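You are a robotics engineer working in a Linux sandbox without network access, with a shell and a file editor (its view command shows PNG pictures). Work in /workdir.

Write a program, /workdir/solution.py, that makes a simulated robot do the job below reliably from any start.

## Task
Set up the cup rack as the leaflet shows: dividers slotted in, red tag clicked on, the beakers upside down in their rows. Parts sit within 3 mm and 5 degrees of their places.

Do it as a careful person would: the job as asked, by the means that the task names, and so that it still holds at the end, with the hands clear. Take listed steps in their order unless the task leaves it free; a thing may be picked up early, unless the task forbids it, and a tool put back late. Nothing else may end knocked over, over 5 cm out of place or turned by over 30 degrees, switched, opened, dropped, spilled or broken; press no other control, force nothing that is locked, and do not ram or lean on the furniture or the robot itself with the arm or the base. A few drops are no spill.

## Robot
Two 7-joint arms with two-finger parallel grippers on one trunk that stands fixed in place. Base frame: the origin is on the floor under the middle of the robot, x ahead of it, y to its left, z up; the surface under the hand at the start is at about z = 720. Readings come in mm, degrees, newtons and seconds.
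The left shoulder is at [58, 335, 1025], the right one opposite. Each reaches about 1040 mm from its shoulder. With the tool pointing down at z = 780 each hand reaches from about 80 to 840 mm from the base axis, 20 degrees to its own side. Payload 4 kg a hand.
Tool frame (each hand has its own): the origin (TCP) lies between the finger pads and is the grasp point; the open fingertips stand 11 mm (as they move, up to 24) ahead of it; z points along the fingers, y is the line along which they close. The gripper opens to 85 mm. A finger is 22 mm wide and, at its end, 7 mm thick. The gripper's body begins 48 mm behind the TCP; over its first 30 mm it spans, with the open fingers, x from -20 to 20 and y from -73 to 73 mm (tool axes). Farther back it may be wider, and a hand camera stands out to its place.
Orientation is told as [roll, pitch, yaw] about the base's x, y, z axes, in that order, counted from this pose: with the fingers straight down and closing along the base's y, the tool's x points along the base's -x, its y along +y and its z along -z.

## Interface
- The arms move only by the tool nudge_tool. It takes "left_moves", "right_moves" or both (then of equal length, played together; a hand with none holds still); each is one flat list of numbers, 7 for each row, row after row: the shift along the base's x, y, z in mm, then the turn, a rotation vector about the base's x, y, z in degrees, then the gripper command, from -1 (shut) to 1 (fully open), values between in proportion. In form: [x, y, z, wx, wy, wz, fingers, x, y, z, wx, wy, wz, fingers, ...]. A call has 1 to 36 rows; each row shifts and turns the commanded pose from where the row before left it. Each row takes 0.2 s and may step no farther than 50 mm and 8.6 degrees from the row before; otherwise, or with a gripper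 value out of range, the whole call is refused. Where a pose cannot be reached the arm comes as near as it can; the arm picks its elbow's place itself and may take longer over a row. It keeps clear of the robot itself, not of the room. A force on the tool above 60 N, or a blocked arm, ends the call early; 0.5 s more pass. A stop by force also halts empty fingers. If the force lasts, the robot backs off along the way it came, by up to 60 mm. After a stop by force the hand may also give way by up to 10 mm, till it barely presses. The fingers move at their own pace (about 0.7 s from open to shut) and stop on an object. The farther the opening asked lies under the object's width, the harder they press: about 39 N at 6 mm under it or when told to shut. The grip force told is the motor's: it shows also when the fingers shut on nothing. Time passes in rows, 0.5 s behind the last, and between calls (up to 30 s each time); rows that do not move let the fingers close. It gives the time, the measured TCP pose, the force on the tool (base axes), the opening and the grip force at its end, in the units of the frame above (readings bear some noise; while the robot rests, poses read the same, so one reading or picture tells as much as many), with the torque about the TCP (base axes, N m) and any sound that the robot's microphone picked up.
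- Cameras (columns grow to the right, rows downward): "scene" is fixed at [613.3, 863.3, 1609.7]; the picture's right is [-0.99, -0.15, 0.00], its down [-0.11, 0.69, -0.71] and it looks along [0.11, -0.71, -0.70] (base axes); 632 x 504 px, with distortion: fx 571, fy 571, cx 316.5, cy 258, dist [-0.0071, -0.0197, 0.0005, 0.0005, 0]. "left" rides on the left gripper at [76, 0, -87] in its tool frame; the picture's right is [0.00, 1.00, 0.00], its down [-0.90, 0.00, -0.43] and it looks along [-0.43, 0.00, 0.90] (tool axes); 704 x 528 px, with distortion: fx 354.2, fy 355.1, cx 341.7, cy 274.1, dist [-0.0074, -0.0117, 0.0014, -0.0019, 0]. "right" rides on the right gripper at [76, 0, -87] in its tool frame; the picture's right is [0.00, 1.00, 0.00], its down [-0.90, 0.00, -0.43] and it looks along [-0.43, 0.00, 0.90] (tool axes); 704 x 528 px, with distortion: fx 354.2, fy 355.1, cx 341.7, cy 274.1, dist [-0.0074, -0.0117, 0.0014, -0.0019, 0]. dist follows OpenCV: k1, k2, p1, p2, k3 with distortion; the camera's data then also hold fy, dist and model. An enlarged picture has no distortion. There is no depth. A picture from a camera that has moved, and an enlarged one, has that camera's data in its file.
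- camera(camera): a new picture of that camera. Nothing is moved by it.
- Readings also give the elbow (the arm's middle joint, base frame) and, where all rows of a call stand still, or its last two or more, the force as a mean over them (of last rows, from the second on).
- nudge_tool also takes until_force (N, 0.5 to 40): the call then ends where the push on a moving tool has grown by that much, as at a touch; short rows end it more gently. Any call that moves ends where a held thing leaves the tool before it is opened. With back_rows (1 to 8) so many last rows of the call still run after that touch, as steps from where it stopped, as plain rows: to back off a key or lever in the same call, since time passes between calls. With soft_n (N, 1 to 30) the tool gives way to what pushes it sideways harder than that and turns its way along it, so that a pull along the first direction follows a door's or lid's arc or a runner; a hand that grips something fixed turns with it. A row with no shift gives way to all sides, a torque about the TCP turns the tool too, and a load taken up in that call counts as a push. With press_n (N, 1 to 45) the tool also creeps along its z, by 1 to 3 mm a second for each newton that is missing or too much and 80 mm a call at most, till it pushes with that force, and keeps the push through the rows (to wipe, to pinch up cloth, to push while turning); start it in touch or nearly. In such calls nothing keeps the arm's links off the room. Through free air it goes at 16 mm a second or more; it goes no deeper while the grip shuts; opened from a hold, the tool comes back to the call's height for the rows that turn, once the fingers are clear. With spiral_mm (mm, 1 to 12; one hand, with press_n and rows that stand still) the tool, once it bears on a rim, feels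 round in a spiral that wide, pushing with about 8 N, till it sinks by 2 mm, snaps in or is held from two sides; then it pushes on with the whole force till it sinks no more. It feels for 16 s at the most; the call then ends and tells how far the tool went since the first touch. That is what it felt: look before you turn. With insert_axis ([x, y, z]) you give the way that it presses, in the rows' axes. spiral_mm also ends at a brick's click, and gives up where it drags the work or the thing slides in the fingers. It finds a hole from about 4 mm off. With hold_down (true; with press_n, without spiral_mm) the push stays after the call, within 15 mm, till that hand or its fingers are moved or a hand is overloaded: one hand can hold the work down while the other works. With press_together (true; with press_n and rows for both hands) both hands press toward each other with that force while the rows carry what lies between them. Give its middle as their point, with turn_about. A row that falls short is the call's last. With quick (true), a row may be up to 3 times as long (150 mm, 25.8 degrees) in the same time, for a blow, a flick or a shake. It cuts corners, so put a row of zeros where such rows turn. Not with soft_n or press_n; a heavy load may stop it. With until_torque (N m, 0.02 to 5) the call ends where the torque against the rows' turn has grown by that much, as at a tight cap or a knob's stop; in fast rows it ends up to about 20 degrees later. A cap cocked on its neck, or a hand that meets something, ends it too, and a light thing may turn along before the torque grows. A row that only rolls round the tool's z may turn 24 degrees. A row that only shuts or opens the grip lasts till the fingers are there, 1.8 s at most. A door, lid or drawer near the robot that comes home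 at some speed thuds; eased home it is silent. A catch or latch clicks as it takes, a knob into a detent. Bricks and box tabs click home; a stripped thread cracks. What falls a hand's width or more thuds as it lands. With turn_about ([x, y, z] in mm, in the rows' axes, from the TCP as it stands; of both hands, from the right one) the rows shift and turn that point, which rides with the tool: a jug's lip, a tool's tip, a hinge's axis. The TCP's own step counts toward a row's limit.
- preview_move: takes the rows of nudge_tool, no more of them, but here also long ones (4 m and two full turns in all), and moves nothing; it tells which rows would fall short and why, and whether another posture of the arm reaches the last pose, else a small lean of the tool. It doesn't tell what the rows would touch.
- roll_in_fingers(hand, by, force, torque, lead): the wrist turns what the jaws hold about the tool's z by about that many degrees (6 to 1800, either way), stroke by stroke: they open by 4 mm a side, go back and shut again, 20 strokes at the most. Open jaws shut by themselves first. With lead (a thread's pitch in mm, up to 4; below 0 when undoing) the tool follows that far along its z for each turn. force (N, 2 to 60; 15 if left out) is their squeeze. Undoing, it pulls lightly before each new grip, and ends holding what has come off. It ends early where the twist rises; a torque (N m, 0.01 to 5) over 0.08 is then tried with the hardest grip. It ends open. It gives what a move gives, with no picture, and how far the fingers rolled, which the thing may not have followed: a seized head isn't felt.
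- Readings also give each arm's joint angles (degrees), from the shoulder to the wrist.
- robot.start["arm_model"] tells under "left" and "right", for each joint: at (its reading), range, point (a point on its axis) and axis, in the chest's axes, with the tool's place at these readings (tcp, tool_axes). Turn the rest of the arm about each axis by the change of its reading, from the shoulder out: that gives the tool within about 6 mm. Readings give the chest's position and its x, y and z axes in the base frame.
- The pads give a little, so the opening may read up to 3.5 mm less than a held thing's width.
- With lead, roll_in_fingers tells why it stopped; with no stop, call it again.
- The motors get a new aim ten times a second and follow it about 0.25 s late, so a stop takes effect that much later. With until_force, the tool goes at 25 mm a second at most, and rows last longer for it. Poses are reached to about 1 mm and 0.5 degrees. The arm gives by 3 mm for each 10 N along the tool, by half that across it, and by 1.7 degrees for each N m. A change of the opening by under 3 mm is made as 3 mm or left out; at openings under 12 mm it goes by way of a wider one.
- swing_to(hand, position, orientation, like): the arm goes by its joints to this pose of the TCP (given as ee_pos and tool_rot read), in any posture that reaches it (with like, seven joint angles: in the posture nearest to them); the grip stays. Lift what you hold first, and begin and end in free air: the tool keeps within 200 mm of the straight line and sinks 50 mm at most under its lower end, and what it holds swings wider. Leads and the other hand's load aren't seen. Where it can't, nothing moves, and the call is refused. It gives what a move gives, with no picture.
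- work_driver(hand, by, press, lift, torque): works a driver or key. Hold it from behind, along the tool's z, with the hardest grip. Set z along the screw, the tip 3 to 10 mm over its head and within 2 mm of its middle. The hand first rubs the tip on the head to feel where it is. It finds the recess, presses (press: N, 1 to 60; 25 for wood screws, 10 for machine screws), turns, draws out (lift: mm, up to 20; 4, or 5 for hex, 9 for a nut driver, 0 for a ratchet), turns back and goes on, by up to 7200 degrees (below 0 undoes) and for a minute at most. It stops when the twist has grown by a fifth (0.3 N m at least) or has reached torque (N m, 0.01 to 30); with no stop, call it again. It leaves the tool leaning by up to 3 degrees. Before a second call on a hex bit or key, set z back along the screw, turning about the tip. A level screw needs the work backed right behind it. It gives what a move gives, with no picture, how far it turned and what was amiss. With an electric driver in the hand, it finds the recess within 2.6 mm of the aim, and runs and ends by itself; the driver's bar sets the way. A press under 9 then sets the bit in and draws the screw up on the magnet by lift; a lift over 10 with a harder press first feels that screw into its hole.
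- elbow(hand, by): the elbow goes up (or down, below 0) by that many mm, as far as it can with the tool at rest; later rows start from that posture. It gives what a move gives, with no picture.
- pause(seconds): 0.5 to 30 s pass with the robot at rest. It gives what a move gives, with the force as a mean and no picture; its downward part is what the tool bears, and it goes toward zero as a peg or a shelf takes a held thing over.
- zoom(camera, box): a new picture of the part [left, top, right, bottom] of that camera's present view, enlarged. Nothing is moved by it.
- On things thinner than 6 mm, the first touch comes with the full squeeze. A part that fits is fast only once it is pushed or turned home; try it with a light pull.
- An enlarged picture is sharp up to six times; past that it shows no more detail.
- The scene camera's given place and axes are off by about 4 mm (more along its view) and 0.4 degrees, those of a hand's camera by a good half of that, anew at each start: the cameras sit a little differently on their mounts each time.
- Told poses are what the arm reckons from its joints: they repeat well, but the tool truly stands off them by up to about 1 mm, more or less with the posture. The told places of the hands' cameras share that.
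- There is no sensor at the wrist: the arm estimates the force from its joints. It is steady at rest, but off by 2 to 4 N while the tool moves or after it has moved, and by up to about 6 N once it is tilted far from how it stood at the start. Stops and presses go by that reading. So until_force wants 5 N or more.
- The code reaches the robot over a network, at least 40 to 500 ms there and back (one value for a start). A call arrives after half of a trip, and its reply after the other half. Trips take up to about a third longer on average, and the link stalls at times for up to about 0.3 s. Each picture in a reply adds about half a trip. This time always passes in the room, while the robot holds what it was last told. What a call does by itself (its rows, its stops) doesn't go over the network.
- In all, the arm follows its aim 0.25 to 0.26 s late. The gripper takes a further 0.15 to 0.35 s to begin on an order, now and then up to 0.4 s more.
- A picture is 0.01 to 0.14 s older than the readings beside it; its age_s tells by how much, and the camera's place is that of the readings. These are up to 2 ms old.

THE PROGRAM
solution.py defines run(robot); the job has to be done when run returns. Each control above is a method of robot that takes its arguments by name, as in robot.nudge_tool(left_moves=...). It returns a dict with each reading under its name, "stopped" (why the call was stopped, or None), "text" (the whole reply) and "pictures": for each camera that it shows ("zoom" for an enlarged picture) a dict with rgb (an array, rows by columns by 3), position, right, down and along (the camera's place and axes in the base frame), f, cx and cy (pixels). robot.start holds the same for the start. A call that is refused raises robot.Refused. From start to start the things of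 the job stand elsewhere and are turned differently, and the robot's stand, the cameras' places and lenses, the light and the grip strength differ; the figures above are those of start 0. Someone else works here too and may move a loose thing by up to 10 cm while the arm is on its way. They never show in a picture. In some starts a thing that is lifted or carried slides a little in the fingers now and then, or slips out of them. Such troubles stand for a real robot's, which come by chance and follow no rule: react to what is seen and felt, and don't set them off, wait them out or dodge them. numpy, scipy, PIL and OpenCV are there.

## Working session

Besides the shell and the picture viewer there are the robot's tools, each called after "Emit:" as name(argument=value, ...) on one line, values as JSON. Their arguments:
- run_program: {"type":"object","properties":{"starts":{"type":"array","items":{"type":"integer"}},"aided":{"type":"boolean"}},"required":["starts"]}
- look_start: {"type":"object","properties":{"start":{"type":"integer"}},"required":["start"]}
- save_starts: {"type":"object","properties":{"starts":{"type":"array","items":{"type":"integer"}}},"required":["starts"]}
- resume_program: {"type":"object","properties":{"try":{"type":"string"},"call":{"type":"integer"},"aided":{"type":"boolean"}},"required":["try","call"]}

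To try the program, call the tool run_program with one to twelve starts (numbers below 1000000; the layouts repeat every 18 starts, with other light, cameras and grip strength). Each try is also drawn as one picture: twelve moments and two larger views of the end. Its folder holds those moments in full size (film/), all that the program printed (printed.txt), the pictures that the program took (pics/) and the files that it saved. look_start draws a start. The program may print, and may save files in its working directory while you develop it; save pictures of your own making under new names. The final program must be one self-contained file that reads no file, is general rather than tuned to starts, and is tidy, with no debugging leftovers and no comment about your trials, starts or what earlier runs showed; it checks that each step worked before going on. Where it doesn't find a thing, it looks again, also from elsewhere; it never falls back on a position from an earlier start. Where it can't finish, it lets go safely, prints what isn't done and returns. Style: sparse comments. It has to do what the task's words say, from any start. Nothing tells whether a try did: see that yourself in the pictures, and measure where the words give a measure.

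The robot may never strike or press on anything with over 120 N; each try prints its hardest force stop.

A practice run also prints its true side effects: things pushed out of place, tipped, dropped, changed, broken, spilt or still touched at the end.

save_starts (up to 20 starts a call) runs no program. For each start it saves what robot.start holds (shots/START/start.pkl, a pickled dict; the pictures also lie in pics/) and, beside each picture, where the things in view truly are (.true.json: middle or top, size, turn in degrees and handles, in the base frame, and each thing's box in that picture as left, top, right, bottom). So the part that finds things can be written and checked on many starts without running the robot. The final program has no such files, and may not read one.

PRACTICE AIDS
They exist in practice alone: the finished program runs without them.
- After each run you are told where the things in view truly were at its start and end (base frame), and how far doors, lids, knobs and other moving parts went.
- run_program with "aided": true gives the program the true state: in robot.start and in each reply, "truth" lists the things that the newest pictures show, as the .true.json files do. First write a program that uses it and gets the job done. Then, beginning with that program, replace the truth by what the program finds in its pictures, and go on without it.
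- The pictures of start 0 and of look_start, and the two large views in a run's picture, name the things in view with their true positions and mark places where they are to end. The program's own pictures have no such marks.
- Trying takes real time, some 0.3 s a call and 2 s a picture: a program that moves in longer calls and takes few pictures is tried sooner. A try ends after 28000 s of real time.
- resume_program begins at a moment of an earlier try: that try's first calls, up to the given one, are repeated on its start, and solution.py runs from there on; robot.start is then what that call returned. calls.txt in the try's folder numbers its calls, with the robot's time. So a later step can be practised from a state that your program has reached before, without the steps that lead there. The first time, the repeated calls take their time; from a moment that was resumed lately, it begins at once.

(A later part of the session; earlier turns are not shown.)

```bash
cd /workdir && cat dev/src/e_plan.py dev/src/f_body.py
```

```text
# ---------------------------------------------------------------- planning

HIGH = TABLE + 100
REACH = 728.0
ELBOW_ROOM = 45.0 * (np.arange(len(BEAD_RADII)) < 8)


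def circles(middles, radii):
    return (np.asarray(middles)[:, None, :2] + np.reshape(radii, (-1, 1, 1)) * ring(12)[:, :2]).reshape(-1, 2)


class World:
    """What is known of the things on the table, and the room that the arms may use."""

    def __init__(self, arms):
        self.rack, self.trays, self.clips = None, {}, []
        self.loose, self.seats, self.tried = [], list(seats()), []
        self.room = ConvexHull(np.vstack([circles(a.now[0], BEAD_RADII - 15) for a in arms]))
        self.admit([a.shoulder for a in arms])

    def admit(self, places):
        """Walls aren't seen, so the arms keep to where they stood and to the things' surroundings."""
        self.room = ConvexHull(np.vstack([self.room.points[self.room.vertices], circles(places, 125)]))

    def outside(self, points):
        return (points[..., :2] @ self.room.equations[:, :2].T + self.room.equations[:, 2]).max(-1)

    def seated(self):
        return [Part(s.kind, self.rack @ s.pose) for s in self.seats if s.filled]

    def solids(self, without=None):
        solids = [block(np.eye(4), (-2000, 2000), (-2000, 2000), (0, TABLE))] + self.clips
        solids += [p.solid() for p in self.loose + self.seated() if p is not without]
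        solids += [s for tray in self.trays.values() for s in tray_solids(tray)]
        return solids + ([] if self.rack is None else rack_solids(self.rack))

    def afield(self, place):
        """How far the place is from the rack and the trays."""
        floors = [Solid(pose, np.r_[TRAY_HALF, 200]) for pose in self.trays.values()]
        return clearance(place, floors + [Solid(self.rack, np.r_[RACK_HALF, 200])])

    def settled(self, part):
        """A part as it was seen, put level and onto the ground where it nearly lies so."""
        if part.kind == "tag" and part.pose[2, 1] < 0:
            part = replace(part, pose=part.pose @ frame(turn=180 * Z))
        axis = abs(part.pose[2, :3]).argmax()
        up = part.pose[:3, axis] * np.sign(part.pose[2, axis])
        ground = part.place[2] - depths(part.place, -Z[None], self.solids())[0]
        level = placed_at(frame(turn=np.degrees(np.cross(up, Z))) @ part.pose, part.place)
        drop = part.place[2] - part.half[axis] - ground
        if abs(part.outskirts(level) - part.outskirts()).max() < 2.7 and abs(drop) < 4:
            regular = axis == 1 if part.kind == "tag" else level[2, 2] > 0.9
            return Part(part.kind, raised(level, -drop), not regular)
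        return replace(part, pose=raised(part.pose, max(0.0, ground - part.outskirts()[:, 2].min()) * (ground < TABLE + 10)))


@functools.cache
def hand_skin(opening):
    return np.vstack([s.skin(4 if s.half[0] < 16 else 6) for s in hand_solids(np.eye(4), opening)])


def hand_gap(pose, opening, solids):
    points = apply(pose, hand_skin(round(opening)))
    points = points[points[:, 2] < HIGH + 20]
    near = [s for s in solids if len(points) and s.distance(points[::17]).min() < 25]
    return clearance(points, near).min() if near else 20.0


def lifted(pose, hanging=0.0):
    """The pose, raised till the hand and what hangs from it can pass over everything."""
    box = grid((-40, 102), (-75, 75), (-180, -82))
    lowest = apply(pose, np.vstack([box, grid((-12, 12), (-56, 56), [25])]))[:, 2].min()
    return raised(pose, max(0.0, HIGH + hanging - lowest))


@dataclass(eq=False)
class Way:
    """Poses for an arm to pass; planning adds how it gets to the first and the space that it sweeps."""
    arm: Arm
    poses: list
    cost: float = 0.0
    about: object = None
    lead: list = None
    posture: np.ndarray = None
    beads: np.ndarray = None


def in_reach(arm, poses):
    poses = np.asarray(poses)
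    span = np.linalg.norm(poses[:, :3, 3] - WRIST * poses[:, :3, 2] - arm.shoulder, axis=1)
    return span.max() < REACH and span.min() > 280


def clear_of(arm, pose, hanging):
    """The lifted pose, drawn in where the arm would be stretched."""
    pose = lifted(pose, hanging)
    wrist = apply(pose, -WRIST * Z) - arm.shoulder
    spare = np.sqrt(max((REACH - 6) ** 2 - wrist[2] ** 2, 0)) - np.linalg.norm(wrist[:2])
    return frame(min(spare, 0) * unit(wrist * [1, 1, 0])) @ pose


def relaxed(arm, place):
    """An easy pose near the place, with the wrist unwound."""
    away = (np.asarray(place) - arm.shoulder) * [1, 1, 0]
    spot = arm.shoulder + unit(away) * np.clip(np.linalg.norm(away), 420, 640)
    return tool_pose((*spot[:2], np.clip(place[2], HIGH + 80, 1000)), heading(away), 15)


def rests(arm, other):
    """Poses with the hand drawn back, the more to its own side the better."""
    poses = [tool_pose(arm.shoulder * [1, 1, 0] + apply(frame(turn=angle * Z), (radius, 0, z)), angle, 10)
             for angle in range(-70, 71, 10) for radius, z in ((370, 920), (450, 980), (350, 1150))]
    return [Way(arm, [pose], 4 - np.linalg.norm(pose[:2, 3] - other.shoulder[:2]) / 300) for pose in poses]


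def track_costs(world, arm, tracks, obstacle):
    """What each run of joint angles costs (infinite where it isn't safe), and its beads."""
    beads = arm.beads(tracks.reshape(-1, 7)).reshape(*tracks.shape[:2], -1, 3)
    steps = abs(np.diff(tracks, axis=1)).max(-1)
    slack, bend = arm.slack(tracks).min(1), tracks[:, 1:, 3].min(1)
    gaps = clearance(beads, TRUNK) - BEAD_RADII
    stray = (world.outside(beads) + BEAD_RADII + ELBOW_ROOM).max(2)
    stray = stray.max(1) - np.maximum(stray[:, 0], 10)
    low = beads[..., 2] - BEAD_RADII < HIGH - 15
    low[..., 8:14] = False
    if low.any():
        gaps[low] = np.minimum(gaps[low], clearance(beads[low], world.solids()) - np.broadcast_to(BEAD_RADII, low.shape)[low])
    gap = gaps[:, 1:].min((1, 2))
    near = bead_gaps(beads.reshape(-1, *beads.shape[2:]), obstacle).reshape(len(tracks), -1).min(1)
    elbow, wrist = (beads[:, -1, i] - arm.shoulder for i in (3, 7))
    swivel = abs((elbow * unit(np.cross(wrist, Z))).sum(1))
    cost = (0.01 * steps.sum(1) + 0.1 * np.maximum(25 - slack, 0) + 0.05 * np.maximum(25 - gap, 0) + 0.004 * swivel +
            0.05 * np.maximum(steps.max(1) - 20, 0) + 0.4 * np.maximum(stray, 0) + 0.06 * np.maximum(35 - bend, 0))
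    safe = (slack > min(4, arm.slack(arm.joints) - 1)) & (gap > np.minimum(0, gaps[:, 0].min(1) - 2))
    return np.where(safe & (steps.max(1) < 45) & (stray < 40), cost, np.inf), near, beads


def plan(world, ways, arms, firm=False, spare=None, swings=True):
    """The cheapest way that its arm can follow, or None.

    The other arm bars the way if `firm`; otherwise it can be moved aside. The way has to end clear of `spare`.
    """
    ways = sorted((w for w in ways if in_reach(w.arm, w.poses)), key=lambda w: w.cost)
    best = Way(None, [], np.inf)
    for swing, arm in itertools.product((False, True)[:1 + swings], arms):
        own = [w for w in ways if w.arm is arm]
        other = arms[arm is arms[0]]
        for batch in (own[i:i + 30] for i in range(0, min(len(own), 30 if swing else 150), 30)):
            if batch[0].cost + 6 * swing + 1 > best.cost:
                break
            tried, tracks, reached = (swung if swing else led)(arm, batch)
            if not tried:
                continue
            costs, near, beads = track_costs(world, arm, tracks, other.now)
            costs += [w.cost + 6 * swing for w in tried] + np.where(near > min(25, bead_gaps(arm.now, other.now).min() - 2), 0, np.inf if firm else 1.5)
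            if spare is not None:
                costs[bead_gaps(beads[:, -1], spare).min(1) < 40] = np.inf
            k = np.argmin(np.where(reached, costs, np.inf))
            if reached[k] and costs[k] < best.cost:
                best = replace(tried[k], cost=costs[k], beads=beads[k])
    return best if best.arm else None


def led(arm, ways):
    """Each way with straight runs to its start: direct, and through a relaxed pose."""
    up, tried = clear_of(arm, arm.aim, arm.hanging), []
    for way in ways:
        over = clear_of(arm, way.poses[0], arm.hanging)
        via = relaxed(arm, (up[:3, 3] + over[:3, 3]) / 2)
        tried += [replace(way, lead=[up, up, over]), replace(way, lead=[up, via, over])]
    return tried, *arm.trace(np.tile(arm.joints, (len(tried), 1)), np.array([[arm.aim, *w.lead, *w.poses] for w in tried]))


def ease(world, arm, other, poses):
    """What it costs the arm to get to each of the poses."""
    _, tracks, reached = led(arm, [Way(arm, [pose]) for pose in poses])
    return np.where(reached, track_costs(world, arm, tracks, other.now)[0], np.inf).reshape(-1, 2).min(1)


def swung(arm, ways):
    """Each way with a swing into each of the postures at its start."""
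    up, *overs = (clear_of(arm, pose, arm.hanging + 50) for pose in [arm.aim] + [w.poses[0] for w in ways])
    postures, valid = arm.postures(np.array(overs))
    valid &= arm.slack(postures) > 10
    tried = [replace(ways[i], lead=[up, overs[i]], posture=postures[i, j]) for i, j in zip(*np.nonzero(valid))]
    if not tried:
        return [], None, None
    tracks, reached = arm.trace(postures[valid], np.array([[w.lead[1], *w.poses] for w in tried]))
    swings = np.linspace(arm.solve(arm.joints[None], up[None], 6)[0], tracks[:, 0], 12, axis=1)
    tips = arm.chain(swings.reshape(-1, 7))[0][:, 2, 3].reshape(len(tried), -1)
    return tried, np.concatenate([swings, tracks], 1), reached & (tips.min(1) > HIGH + 25 + arm.hanging)


def eye_pose(target, towards, slant, distance, above=0.0):
    """The tool's pose from which its camera sees the target, `above` degrees over the picture's middle."""
    pose = tool_pose(np.zeros(3), towards, slant + CAMERA_LEAN - above)
    sight = tool_pose(np.zeros(3), towards, slant)[:3, 2]
    return placed_at(pose, target - distance * sight - apply(pose, CAMERA))


def aimed(eye, target, towards):
    """The tool's pose with its camera at the eye, heading `towards` and tilted to have the target in good view."""
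    x, y, z = local(frame(eye, towards * Z), target)
    roll = np.degrees(np.arctan2(y, np.hypot(x, z)))
    tilt = np.degrees(np.arctan2(x, -z)) + CAMERA_LEAN
    tilt += np.clip(25 - tilt, -18, 8)
    pose = tool_pose(np.zeros(3), towards, tilt) @ frame(turn=(roll - np.clip(roll, -25, 25)) * X)
    return placed_at(pose, eye - apply(pose, CAMERA))


# ---------------------------------------------------------------- moving and looking

FREE, LADEN, SLOW = (45, 8), (25, 6), (5, 2)
JOINT_STEP = 8.0


class Trouble(Exception):
    """A step did not work."""


class Refusal(Trouble):
    """The robot turned a call down."""


def heard(reply):
    return " ".join(line for line in reply["text"].splitlines() if line.startswith("heard"))


class Body:
    """The robot's arms and cameras."""

    def __init__(self, robot):
        self.robot = robot
        self.arms = [Arm(side, robot.start) for side in SIDES]
        self.world = World(self.arms)

    def other(self, arm):
        return self.arms[arm is self.arms[0]]

    def call(self, name, **arguments):
        try:
            reply = getattr(self.robot, name)(**arguments)
        except self.robot.Refused as refusal:
            raise Refusal(f"{name} was refused: {refusal}") from None
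        for arm in self.arms:
            arm.read(reply)
        self.clock = reply.get("clock", 0); self.calls = getattr(self, 'calls', 0) + 1  #DBG
        return reply

    def move(self, arm, poses, pace=FREE, opening=None, **options):
        """Straight runs through the poses; gives the last reply."""
        arm.opening = arm.opening if opening is None else opening
        grip, rows = float(np.clip(2 * arm.opening / FULL_OPENING - 1, -1, 1)), []
        track = arm.joints[None, None]
        for before, pose in zip([arm.aim, *poses], poses):
            shift, turn = step_between(before, pose)
            count = max(np.linalg.norm(shift) / pace[0], np.linalg.norm(turn) / pace[1])
            # A joint that can't keep up would make the elbow swing out.
            track, _ = arm.trace(track[:, -1], np.array([[before, pose]]))
            steps = abs(np.diff(track[0], axis=0))
            count = int(np.ceil(np.clip(steps.max() * len(steps) / JOINT_STEP, count, 4 * count) - 1e-3))
            rows += [[*map(float, np.r_[shift, turn] / count), grip]] * count if count else []
        rows = rows or [[0.0] * 6 + [grip]]
        for i in range(0, len(rows), 36):
            reply = self.call("nudge_tool", **{f"{arm.side}_moves": sum(rows[i:i + 36], [])}, **options)
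            if reply["stopped"]:
                break
        shift, turn = apart(poses[-1], arm.pose)  #DBG
        log(f"  #{self.calls} {self.clock:.1f} move {arm.side} {len(rows)} rows to", poses[-1][:3, 3], "off", arm.pose[:3, 3] - poses[-1][:3, 3], f"{turn:.2f}", "w", arm.width, "F", arm.force, "q", arm.joints.round(), options or "", reply["stopped"] or "", sounds(reply))  #DBG
        cut_short = reply["stopped"] or "out of reach" in reply["text"] or "press_n" in options
        arm.aim = arm.pose if cut_short else poses[-1]
        return reply

    def reach(self, arm, poses, pace=FREE, opening=None, **options):
        """A move that has to arrive."""
        reply = self.move(arm, poses, pace, opening, **options)
        shift, turn = apart(arm.aim, arm.pose)
        if (shift > 3.5 or turn > 1.5) and np.linalg.norm(arm.force) < 8:
            # A press leaves the commanded pose beyond the measured one.
            arm.aim = arm.pose
            reply = self.move(arm, poses[-1:], SLOW, **options)
        shift, turn = apart(poses[-1], arm.pose)
        if reply["stopped"] or shift > 6 or turn > 3:
            raise Trouble(f"the {arm.side} hand did not arrive ({reply['stopped'] or 'out of reach'})")

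    def settle(self, arm, pose):
        """Takes out what the hand is off to the side of the pose."""
        miss = (pose[:3, 3] - arm.pose[:3, 3]) * [1, 1, 0]
        if 0.6 < np.linalg.norm(miss) < 3.5:
            self.move(arm, [frame(0.75 * miss) @ arm.aim], SLOW)

    def approach(self, ways, opening=None):
        """Brings an arm to the start of the best way, after the other has made room; None if no way is open."""
        way = plan(self.world, ways, self.arms)
        if way and bead_gaps(self.other(way.arm).now, way.beads).min() < 25:
            other = self.other(way.arm)
            if not self.rest(other, way.beads):
                for arm in (other, way.arm, other):
                    self.rest(arm)
                way = plan(self.world, ways, self.arms, firm=True)
        try:
            return way and self.enter(way, opening)
        except Refusal:
            way = plan(self.world, ways, self.arms, firm=True, swings=False)
            return way and self.enter(way, opening)

    def enter(self, way, opening=None):
        arm = way.arm
        pace = LADEN if arm.hanging else FREE
        if way.posture is None:
            self.reach(arm, [*way.lead, way.poses[0]], pace, opening)
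            return way
        up, over = way.lead
        self.reach(arm, [up], pace, opening)
        turn = Rotation.from_matrix(over[:3, :3] @ TOOL_DOWN).as_euler("xyz", degrees=True)
        reply = self.call("swing_to", hand=arm.side, position=over[:3, 3].tolist(), orientation=turn.tolist(), like=way.posture.tolist())
        log("  swung", arm.side, way.posture.round(), arm.joints.round(), [l for l in reply["text"].splitlines() if not l.startswith(("left_", "right_", "chest"))])  #DBG
        arm.aim = arm.pose
        if apart(over, arm.pose)[0] > 10:
            raise Trouble(f"the {arm.side} arm did not swing through")
        self.reach(arm, [way.poses[0]], pace)
        return way

    def rest(self, arm, spare=None):
        """Draws the hand back, clear of the space `spare`; None if it can't."""
        way = plan(self.world, rests(arm, self.other(arm)), self.arms, firm=True, spare=spare)
        return way and self.enter(way)

    def view(self, arm, points=None):
        """A picture from the arm's camera, enlarged to the points if there are any."""
        shift = arm.pose[:3, :3] @ arm.camera_error
        screens = jaw_solids(arm.pose, arm.width) + self.other(arm).solids()
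        if points is None:
            return keep(self, View(self.call("camera", camera=arm.side)["pictures"][arm.side], shift, screens))  #DBG
            return View(self.call("camera", camera=arm.side)["pictures"][arm.side], shift, screens)
        pixels = arm.lens.project(local(arm.pose, np.asarray(points) - shift))
        size = np.clip((np.ptp(pixels, axis=0) / arm.lens.size).max(), 1 / 6, 1) * arm.lens.size
        corner = np.clip((pixels.min(0) + pixels.max(0) - size) / 2, 0, arm.lens.size - size)
        box = [int(v) for v in np.r_[corner, corner + size]]
        return keep(self, View(self.call("zoom", camera=arm.side, box=box)["pictures"]["zoom"], shift, screens))  #DBG
        return View(self.call("zoom", camera=arm.side, box=box)["pictures"]["zoom"], shift, screens)

    def calibrate(self, arm, picture):
        view = View(picture)
        error = camera_error(view, arm.pose, arm.width)
        if error is not None:
            arm.camera_errors.append(error)
            arm.camera_error = np.median(arm.camera_errors, axis=0)
        log("  camera error", arm.side, error, arm.camera_error)  #DBG
        view.shift(inverse(arm.pose))
        arm.lens = view

    def look_down(self, place, distance=370.0):
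        """A view of the place from above, by the hand that gets there best; None if neither does."""
        ways = [Way(arm, [eye_pose(place, heading(place - arm.shoulder) + turn, slant, distance, 11)],
                    slant / 4 + abs(turn) / 60 + np.linalg.norm(place - arm.shoulder) / 40)
                for arm in self.arms for turn in (-30, 0, 30) for slant in (0, 10, 20, 30) if not arm.hanging]
        way = self.approach(ways, FULL_OPENING)
        return way and self.view(way.arm)
```

```bash
cd /workdir && cat dev/src/g_survey.py dev/src/h_grasp.py
```

```text
# ---------------------------------------------------------------- taking stock

DIVIDER_TOP, BEAKER_TOP = TABLE + TRAY_FLOOR + 42, TABLE + TRAY_FLOOR + 74


def densest(view, layer, z):
    """The places within reach where a colour is densest, the best first."""
    image, points = view.flat(layer, frame((500, 0, z)), (500, 1100), 4)
    density = ndimage.gaussian_filter(image * (np.linalg.norm(points[..., :2], axis=-1) < 1050), 18)
    peaks = (density == ndimage.maximum_filter(density, 50)) & (density > 0.04)
    return list(points[peaks][np.argsort(-density[peaks])][:2])


class Survey(Body):
    """Finds the things and keeps the world up to date."""

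    def __init__(self, robot):
        super().__init__(robot)
        self.stores, self.hints = {}, {kind: [] for kind in HALF}

    def loose(self, kinds):
        return [p for p in self.world.loose if p.kind in kinds]

    def missing(self, kinds):
        return sum(s.kind in kinds and not s.filled for s in self.world.seats) - len(self.loose(kinds))

    def in_rack(self, place):
        return self.world.rack is not None and (abs(local(self.world.rack, place)[:2]) < RACK_HALF).all()

    def scene(self):
        return View(self.call("camera", camera="scene")["pictures"]["scene"])

    def overviews(self):
        """Wide views, each from somewhere else."""
        yield self.scene()
        for arm in self.arms:
            self.rest(arm)
        yield self.scene()
        for arm, angle in itertools.product(self.arms, (0, -45, 45)):
            place = arm.shoulder + apply(frame(turn=angle * Z), (430, 0, 60))
            if self.world.outside(place) < -110 and self.approach([Way(arm, [tool_pose(place, angle, 45)])], FULL_OPENING):
                yield self.view(arm)

    def note_tag(self, view):
        self.hints["tag"] = Evidence(view, "tag", self.world).places() + self.hints["tag"]

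    def note(self, place, kinds):
        """Looks at a place and takes over the parts of these kinds that stand there."""
        world, view = self.world, self.look_down(place)
        if view is None:
            return
        found = find_beakers(view, BEAKER_TOP) if kinds == ROWS else find_dividers(view, DIVIDER_TOP)
        found = [p for p in found if all(np.linalg.norm(p.place - s.place) > 12 for s in world.seated() if s.kind == p.kind)]
        for old in self.loose(kinds):
            top = apply(old.pose, grid((-old.half[0] - 15, old.half[0] + 15), (-30, 30), [old.half[2]]))
            if old.stray or view.shows(top).all() or any(np.linalg.norm(old.place - new.place) < 20 for new in found):
                world.loose.remove(old)
        world.loose += found
        if found:
            world.admit(np.vstack([apply(p.pose, grid((-1, 1), [0], [0]) * max(0, p.half[0] - 40)) for p in found]))
        if found and world.rack is None:
            self.note_tray(view, kinds)
            self.note_tag(view)
        log("noted", [(p.kind, *p.place.round().astype(int).tolist()) for p in found])  #DBG

    def note_tray(self, view, kinds):
        """The tray lies about centred under its parts."""
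        parts = self.loose(kinds)
        middle, size, yaw = cv2.minAreaRect(np.vstack([p.outskirts()[:, :2] for p in parts]).astype(np.float32))
        guess = frame((*middle, TABLE), (yaw + 90 * (size[1] > size[0])) * Z)
        pose, share = fit_from_afar(lambda at: fit_tray(view, at, [p.solid() for p in parts]), guess, (25, 25, 0, 0, 0, 4), 0.6)
        log("  tray", show(guess), show(pose), share)  #DBG
        if share > 0.5:
            self.world.trays[kinds] = pose

    def find_store(self, kinds, layer, z):
        """Finds the beakers or the dividers by their colour and then one by one."""
        for overview in self.overviews():
            self.note_tag(overview)
            for place in densest(overview, layer, z):
                self.world.admit([place * [0.9, 0.9, 1]])
                self.note(place, kinds)
                if self.loose(kinds):
                    self.stores[kinds] = np.array([*np.mean([p.place for p in self.loose(kinds)], axis=0)[:2], z])
                    return self.restock(kinds)
        raise Trouble(f"the {'beakers' if kinds == ROWS else 'dividers'} were not found")

    def restock(self, kinds):
        """Looks over their tray from one place after another while some are missing."""
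        for shift in ((0, 0), (-90, 0), (0, 120), (90, 0), (0, -90)):
            place = self.stores[kinds] + [*shift, 0]
            if self.missing(kinds) > 0 and self.world.outside(place) < 0:
                self.note(place, kinds)

    def locate_rack(self, near):
        for shift in ((0, 0), (-80, 0), (0, 120), (0, -120), (80, 0)):
            view = self.look_down(near + [*shift, 0])
            pose = view and find_rack(view)
            log("rack", pose is not None and show(pose))  #DBG
            if pose is not None:
                self.world.rack = pose
                self.note_tag(view)
                return self.world.admit(apply(pose, grid((-100, 100), (-100, 80), [0])))
        raise Trouble("the rack was not found")

    def take_stock(self):
        for arm in self.arms:
            self.calibrate(arm, self.robot.start["pictures"][arm.side])
        self.find_store(ROWS, "is green", BEAKER_TOP - 30)
        self.find_store(DIVIDERS, "is blue", DIVIDER_TOP - 10)
        self.locate_rack((self.stores[ROWS] + self.stores[DIVIDERS]) / 2)

    def close_look(self, points, eyes):
        """An enlarged, slanting view of the points, from a side that is open and away from these eyes."""
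        place, size = points.mean(0), np.ptp(points, axis=0).max()
        ways = []
        for arm in self.arms:
            solids = self.world.solids() + self.other(arm).solids()
            for azimuth, slant in itertools.product(range(0, 360, 30), (15, 30, 45)):
                eye = place - (210 + 0.4 * size) * tool_pose(place, azimuth, slant)[:3, 2]
                novelty = min([np.linalg.norm(unit(eye - place) - unit(e - place)) for e in eyes], default=0)
                cost = 8 * hidden(eye, points + 2 * Z, solids).mean() - 7 * min(novelty, 0.9) + slant / 60
                for turn in (-45, 0, 45):
                    pose = aimed(eye, place, heading(place - arm.shoulder) + turn)
                    ways.append(Way(arm, [pose], cost + abs(turn) / 45 + 8 * hidden(eye, points, jaw_solids(pose, FULL_OPENING)).mean()))
        way = self.approach(ways, FULL_OPENING)
        return way and self.view(way.arm, place + (points - place) * (1 + 30 / size))

    def study(self, kind, place):
        """The part of this kind that lies near the place in any way; None if there is none."""
        hull, screens = Hull(self.world, kind, place), self.world.solids()[1:]
        points = place + grid((-1, 0, 1), (-1, 0, 1), [0]) * (0.8 * max(HALF[kind]) + 20)
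        turns = [frame(turn=90 * k * Y) for k in range(4)] if kind == "tag" else [np.eye(4), frame(turn=180 * X)]
        part, share = None, 0.0
        for look in range(4):
            view = self.close_look(points, [v.eye for v in hull.views])
            if view is None:
                break
            hull.add(view)
            pose, vote = hull.best()
            log("  study", kind, show(pose), f"vote {vote:.2f} eye", view.eye)  #DBG
            if vote < 0.12:
                return None
            points = Part(kind, pose).solid().skin(max(HALF[kind]) / 2)
            if look:
                verdicts = sorted((judge(hull.views, Part(kind, pose @ turn, True), screens) for turn in turns), key=lambda v: -v[2])
                part, share, sign = verdicts[0]
                log("    ", show(part.pose), [(round(v[1], 2), round(v[2], 1)) for v in verdicts])  #DBG
                if share > 0.7 and sign > verdicts[1][2] + 1.3 and (look > 1 or not self.world.settled(part).stray):
                    break
        return self.world.settled(part) if share > 0.45 else None

    def sightings(self, kind):
        """Where something of this kind's colour was last seen, and then where it is seen anew."""
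        world = self.world
        yield from [p for p in self.hints[kind] if world.afield(p) < 150][:1]
        spots = list(apply(world.rack, [(0, -60, 0), (-200, -40, 0), (200, -40, 0), (0, 120, 0), (-330, 0, 0), (330, 0, 0)]))
        spots = sorted((p for p in spots if world.outside(p) < 0), key=lambda p: np.linalg.norm(p - (self.hints[kind] + spots)[0]))
        for view in itertools.chain(map(self.look_down, spots), self.overviews()):
            yield from [p for p in Evidence(view, kind, world).places() if world.afield(p) < 150][:2] if view else []

    def find(self, kind):
        """Searches for a missing part; None if it isn't found."""
        for place in self.sightings(kind):
            part = self.study(kind, place)
            if part:
                log("found", kind, show(part.pose), "stray" * part.stray, "mouth", heading(-part.pose[:3, 2]))  #DBG
                self.world.admit([part.place])
                self.world.loose.append(part)
                self.hints[kind] = [part.place]
                return part
        return None


# ---------------------------------------------------------------- grips

@dataclass(eq=False)
class Hold:
    """The tool's pose in a part's frame, the part's width there, and how much wider the fingers come."""
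    pose: np.ndarray
    width: float
    cost: float
    spare: float = 11.0

    @property
    def opening(self):
        return max(20.0, self.width + self.spare)

    @property
    def squeeze(self):
        return max(0.0, self.width - 10)


def pinch(tip, towards, tilt, width):
    """The tool's pose with the middle of its fingertips at `tip` when it is open by this width."""
    return tool_pose(tip, towards, tilt) @ frame(-fingertip(width) * Z)


def holds(kind):
    """The holds with which a part can be put into its seat."""
    if kind in ROWS:
        return [Hold(pinch(16 * Z, towards, tilt, 47), 47, tilt / 30) for towards, tilt in grid(range(0, 360, 15), (12, 22, 32))]
    if kind in DIVIDERS:
        choices = grid((1, -1), (15, 25, 35, 45, 53), (0, PITCH / 2, PITCH) if kind == "long" else (0, PITCH), (14, 9))
        return [Hold(pinch((-end * offset, 0, 21 - depth), 90 - 90 * end, tilt, 3), 3, tilt / 25 + offset ** 2 / 2000 + (14 - depth) / 5)
                for end, tilt, offset, depth in choices]
    found = []
    for side, tilt in grid((1, -1), (28, 35, 42, 50)):
        tip = (0, 11 * np.cos(np.radians(tilt)) - 7, 11 * np.sin(np.radians(tilt)) - 4.5)
        found.append(Hold(frame(turn=-90 * X) @ pinch(tip, 90 * side, side * tilt, 30), 30, abs(tilt - 42) / 10, 9))
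    return found


def tightness(pose, opening, solids):
    gap = hand_gap(pose, opening, solids)
    return np.inf if gap < 1.2 else 4 / gap


def backed(tool, by):
    """The tool drawn back along its pads, as nearly upwards as they allow."""
    _, y, z = tool[:3, :3].T
    return frame(by * unit(Z - y[2] * y - abs(y[2]) * z)) @ tool


def closings(part):
    """Lines in a part's frame along which fingers that come from above can close on it."""
    up = part.pose[2, :3]
    if part.kind in ROWS:
        lines = list(ring(12)[:6]) if abs(up[2]) > 0.87 else [unit(np.cross(Z, up))]
    elif part.kind in DIVIDERS:
        level = unit(np.cross(X, up))
        lines = [Y, Z] + [level] * bool(0.8 < abs(level[2]) < 0.995)
    else:
        lines = [X, Y, Z]
    return [line for line in lines if abs(line @ up) < 0.85]


def any_holds(part, solids, depths=(3, 6, 10, 14, 20), tilts=range(-45, 46, 15)):
    """Holds for a part that lies anyhow: the best place for each direction of the tool and depth of its grip."""
    body, up, solids = part.solid(np.eye(4)), part.pose[2, :3], solids + [part.solid()]
    skin, middle = body.skin(2), -12 * Z * (part.kind in ROWS)
    for line in closings(part):
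        flanks = [skin[body.distance(skin + 3 * k * line) > 2.9] for k in (-1, 1)]
        for y, tilt in itertools.product((line, -line), tilts):
            z, axes = unit(up @ y * y - up), frame(middle)
            axes[:3, :3] = np.c_[np.cross(y, z), y, z] @ frame(turn=tilt * Y)[:3, :3]
            sides = [local(axes, flank) for flank in flanks]
            span = np.vstack(sides)[:, 0]
            for depth in depths:
                options = []
                for slide in np.linspace(span.min() + 4, span.max() - 4, 7):
                    pads = [side[abs(side[:, 0] - slide) < 9] for side in sides]
                    if not all(map(len, pads)):
                        continue
                    tip = max(pad[:, 2].min() for pad in pads) + depth
                    held = np.vstack([pad[pad[:, 2] < tip] for pad in pads])
                    width = np.ptp(held[:, 1])
                    pose = axes @ frame((slide, held[:, 1].min() + width / 2, tip - fingertip(width)))
                    cost = abs(tilt) / 25 + 6 / depth + (held.mean(0)[[0, 2]] ** 2).sum() / (6 * part.half.max() + 200)
                    for hold in (Hold(pose, width, cost, 13), Hold(pose, width, cost + 0.5, 6)):
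                        tight = tightness(part.pose @ pose, hold.opening, solids)
                        if tight < np.inf and tightness(backed(part.pose @ pose, 20), hold.opening, solids) < np.inf:
                            options.append((hold.cost + tight, hold))
                            break
                if options:
                    yield min(options, key=lambda option: option[0])[1]


def alike(kind):
    """Turns after which a part looks the same."""
    return [frame(turn=angle * Z) for angle in range(0, 360, 15 if kind in ROWS else 180)]


def between(a, b, share=0.5, long_way=False):
    shift, turn = step_between(a, b)
    if long_way:
        turn = turn - 360 * unit(turn)
    return placed_at(frame(turn=share * turn) @ a, a[:3, 3] + share * shift)


def overhang(part, hold):
    """How far the part may hang below the fingers."""
    return np.linalg.norm(corners(part.kind) - hold.pose[:3, 3], axis=1).max() - 20 if part.stray else 2 * part.half[2]


def aloft(arm, part, pose, hold):
    """The tool's pose when it holds the part high enough over `pose` to cross the rack's rim."""
    tool = raised(pose @ hold.pose, TABLE + RACK_RIM + 12 - (pose[2, 3] - part.half[2]))
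    return clear_of(arm, tool, 0) if part.kind == "tag" else tool


def almost_there(part, goal):
    return np.linalg.norm(part.place - goal[:3, 3]) < 8 and part.pose[:3, 2] @ goal[:3, 2] > 0.99 and not part.stray


def hold_costs(world, part):
    """A function that tells what it costs an arm to have the part at a pose in a hold."""
    solids, known = world.solids(part), {}

    def cost_at(arm, pose, hold):
        tool = pose @ hold.pose
        facing = unit(tool[:2, 0]) @ unit(tool[:2, 3] - arm.shoulder[:2]) if part.kind in ROWS and pose[2, 2] > 0.99 else 1.0
        if facing < 0.6 or not in_reach(arm, [tool, raised(tool, 50)]):
            return np.inf
        key = tool.round(2).tobytes()
        if key not in known:
            known[key] = tightness(tool, hold.opening, solids)
        return known[key] + 3 * (1 - facing)

    return cost_at


def transfers(world, arms, part, goals, choices):
    """Ways that bring the part to one of the goals: over it, at it, aloft, halfway, over the goal, at the goal."""
    cost_at, ways, spans = hold_costs(world, part), [], [np.linalg.norm(part.place - arm.shoulder) for arm in arms]
    for (arm, span), hold in itertools.product(zip(arms, spans), choices):
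        grasp = part.pose @ hold.pose
        cost = hold.cost + cost_at(arm, part.pose, hold) + (span - min(spans)) / 60
        cost += 3 * sum(np.dot(apart(grasp, failed), (1, 0.5)) < 9 for failed in world.tried)
        for extra, goal in goals if cost < np.inf else []:
            total = cost + extra + cost_at(arm, goal, hold)
            if total == np.inf:
                continue
            up, over = aloft(arm, part, part.pose, hold), aloft(arm, part, goal, hold)
            if part.stray:
                up, halfway = (clear_of(arm, pose @ hold.pose, overhang(part, hold)) for pose in (part.pose, goal))
                routes = [(up, halfway, up if goal is part.pose else over)]
            elif almost_there(part, goal):
                routes = [(raised(grasp, 7), raised(grasp, 7), raised(goal @ hold.pose, 7))]
            else:
                halfways = [between(up, over, long_way=long) for long in (False, True)[:1 + (apart(up, over)[1] > 120)]]
                routes = [(up, lifted(halfway) if part.kind == "tag" else halfway, over) for halfway in halfways]
            start = clear_of(arm, backed(grasp, 40), 0)
            ways += [Way(arm, [start, grasp, *route, goal @ hold.pose], total, (part, goal, hold)) for route in routes]
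    return ways


def headroom(world, part, hold, poses):
    """How much higher than these poses the part has to be carried to pass everything."""
    solids = world.solids(part)
    points = np.vstack([apply(inverse(hold.pose), part.solid(np.eye(4)).skin(7)), hand_skin(round(hold.width))[::5]])
    swept = np.vstack([apply(between(a, b, t), points) for a, b in zip(poses, poses[1:]) for t in np.linspace(0, 1, 12)])
    swept = swept[swept[:, 2] < HIGH]
    return next((rise for rise in (0, 10, 20) if not len(swept) or clearance(swept + rise * Z, solids).min() > 7), 30)


def meeting(world, giver, taker, part, hold, goals):
    """The pose in the air at which a part is best handed over, and the taker's hold."""
    cost_at, options = hold_costs(world, replace(part, stray=False)), []
    giving = hand_solids(hold.pose, hold.opening)
    places = [between(world.rack, frame((450, 0, TABLE)), share)[:3, 3] for share in (0.25, 0.6, 1.0)]
    for taking in holds(part.kind):
        hand = apply(taking.pose, hand_skin(round(taking.opening + 12)))
        if clearance(np.vstack([hand, hand - 30 * taking.pose[:3, 2]])[::3], giving).min() < 9:
            continue
        cost = taking.cost + min(6, *(cost_at(taker, goal, taking) for goal in goals))
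        across = unit(taking.pose[:3, 2] - hold.pose[:3, 2])
        ahead = unit(taking.pose[:3, 2] + hold.pose[:3, 2] + 0.05 * np.cross(across, hold.pose[:3, 0] + hold.pose[:3, 1]))
        for place, pitch, yaw in itertools.product(places, range(0, 91, 30), (-30, 0, 30)):
            wanted = frame(turn=(yaw + heading(place)) * Z) @ frame(turn=-pitch * Y)
            pose = frame(place)
            pose[:3, :3] = Rotation.align_vectors([wanted[:3, 1] * np.sign(giver.shoulder[1]), -wanted[:3, 2]], [across, ahead])[0].as_matrix()
            tools = [pose @ hold.pose, pose @ taking.pose @ frame(-130 * Z), pose @ taking.pose]
            rise = lifted(tools[0], giver.hanging)[2, 3] - tools[0][2, 3]
            tools = [raised(tool, rise) for tool in tools]
            if in_reach(giver, tools[:1]) and in_reach(taker, tools[1:]):
                options.append((cost + abs(pitch - 30) / 60 + abs(yaw) / 60, raised(pose, rise), taking, tools))
    variety = 2.5 * np.random.default_rng(0).random(len(options))
    options = [options[k] for k in np.argsort([o[0] for o in options] + variety)[:200]]
    if options:
        costs, poses, takings, tools = zip(*options)
        costs = costs + ease(world, giver, taker, [t[0] for t in tools]) + ease(world, taker, giver, [t[1] for t in tools])
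        if costs.min() < np.inf:
            return poses[costs.argmin()], takings[costs.argmin()]
    raise Trouble("it can't be handed over")


def drags(world, arms, part):
    """Ways that draw a part by its top, with the fingers shut, to the nearest places where it can be gripped."""
    solids, skin, ways = world.solids(part), part.solid().skin(4), []
    room = min(clearance(skin, solids).min(), 0) - 2
    for far in (20, 40, 70, 100):
        for shift in far * ring(8) @ frame(turn=heading(part.pose[:3, part.kind in ROWS and 2]) * Z)[:3, :3].T:
            moved = replace(part, pose=frame(shift) @ part.pose)
            swept = np.vstack([skin + share * shift for share in np.linspace(0, 1, 6)])
            if world.afield(moved.place) > max(35, world.afield(part.place)) or clearance(swept, solids).min() < room:
                continue
            if not any(tightness(moved.pose @ h.pose, h.opening, solids) < 2.5 for h in any_holds(moved, solids, (3, 10), [0])):
                continue
            for ahead, arm, towards, tilt in itertools.product((0, 0.4), arms, range(0, 360, 45), (0, 20)):
                spot = part.place + ahead * np.ptp(skin @ unit(shift)) / 2 * unit(shift)
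                near = skin[np.linalg.norm((skin - spot)[:, :2], axis=1) < 10]
                touch = pinch((*spot[:2], near[:, 2].max(initial=TABLE) + 11 * np.sin(np.radians(tilt))), towards, tilt, 0)
                cost = max(tightness(frame(share * shift) @ touch, 0, solids) for share in (0, 0.5, 1)) + tilt / 20 - ahead
                if len(near) and cost < np.inf:
                    ways.append(Way(arm, [clear_of(arm, raised(touch, 40), 0), touch, frame(shift) @ touch], cost))
        if ways:
            break
    return ways
```

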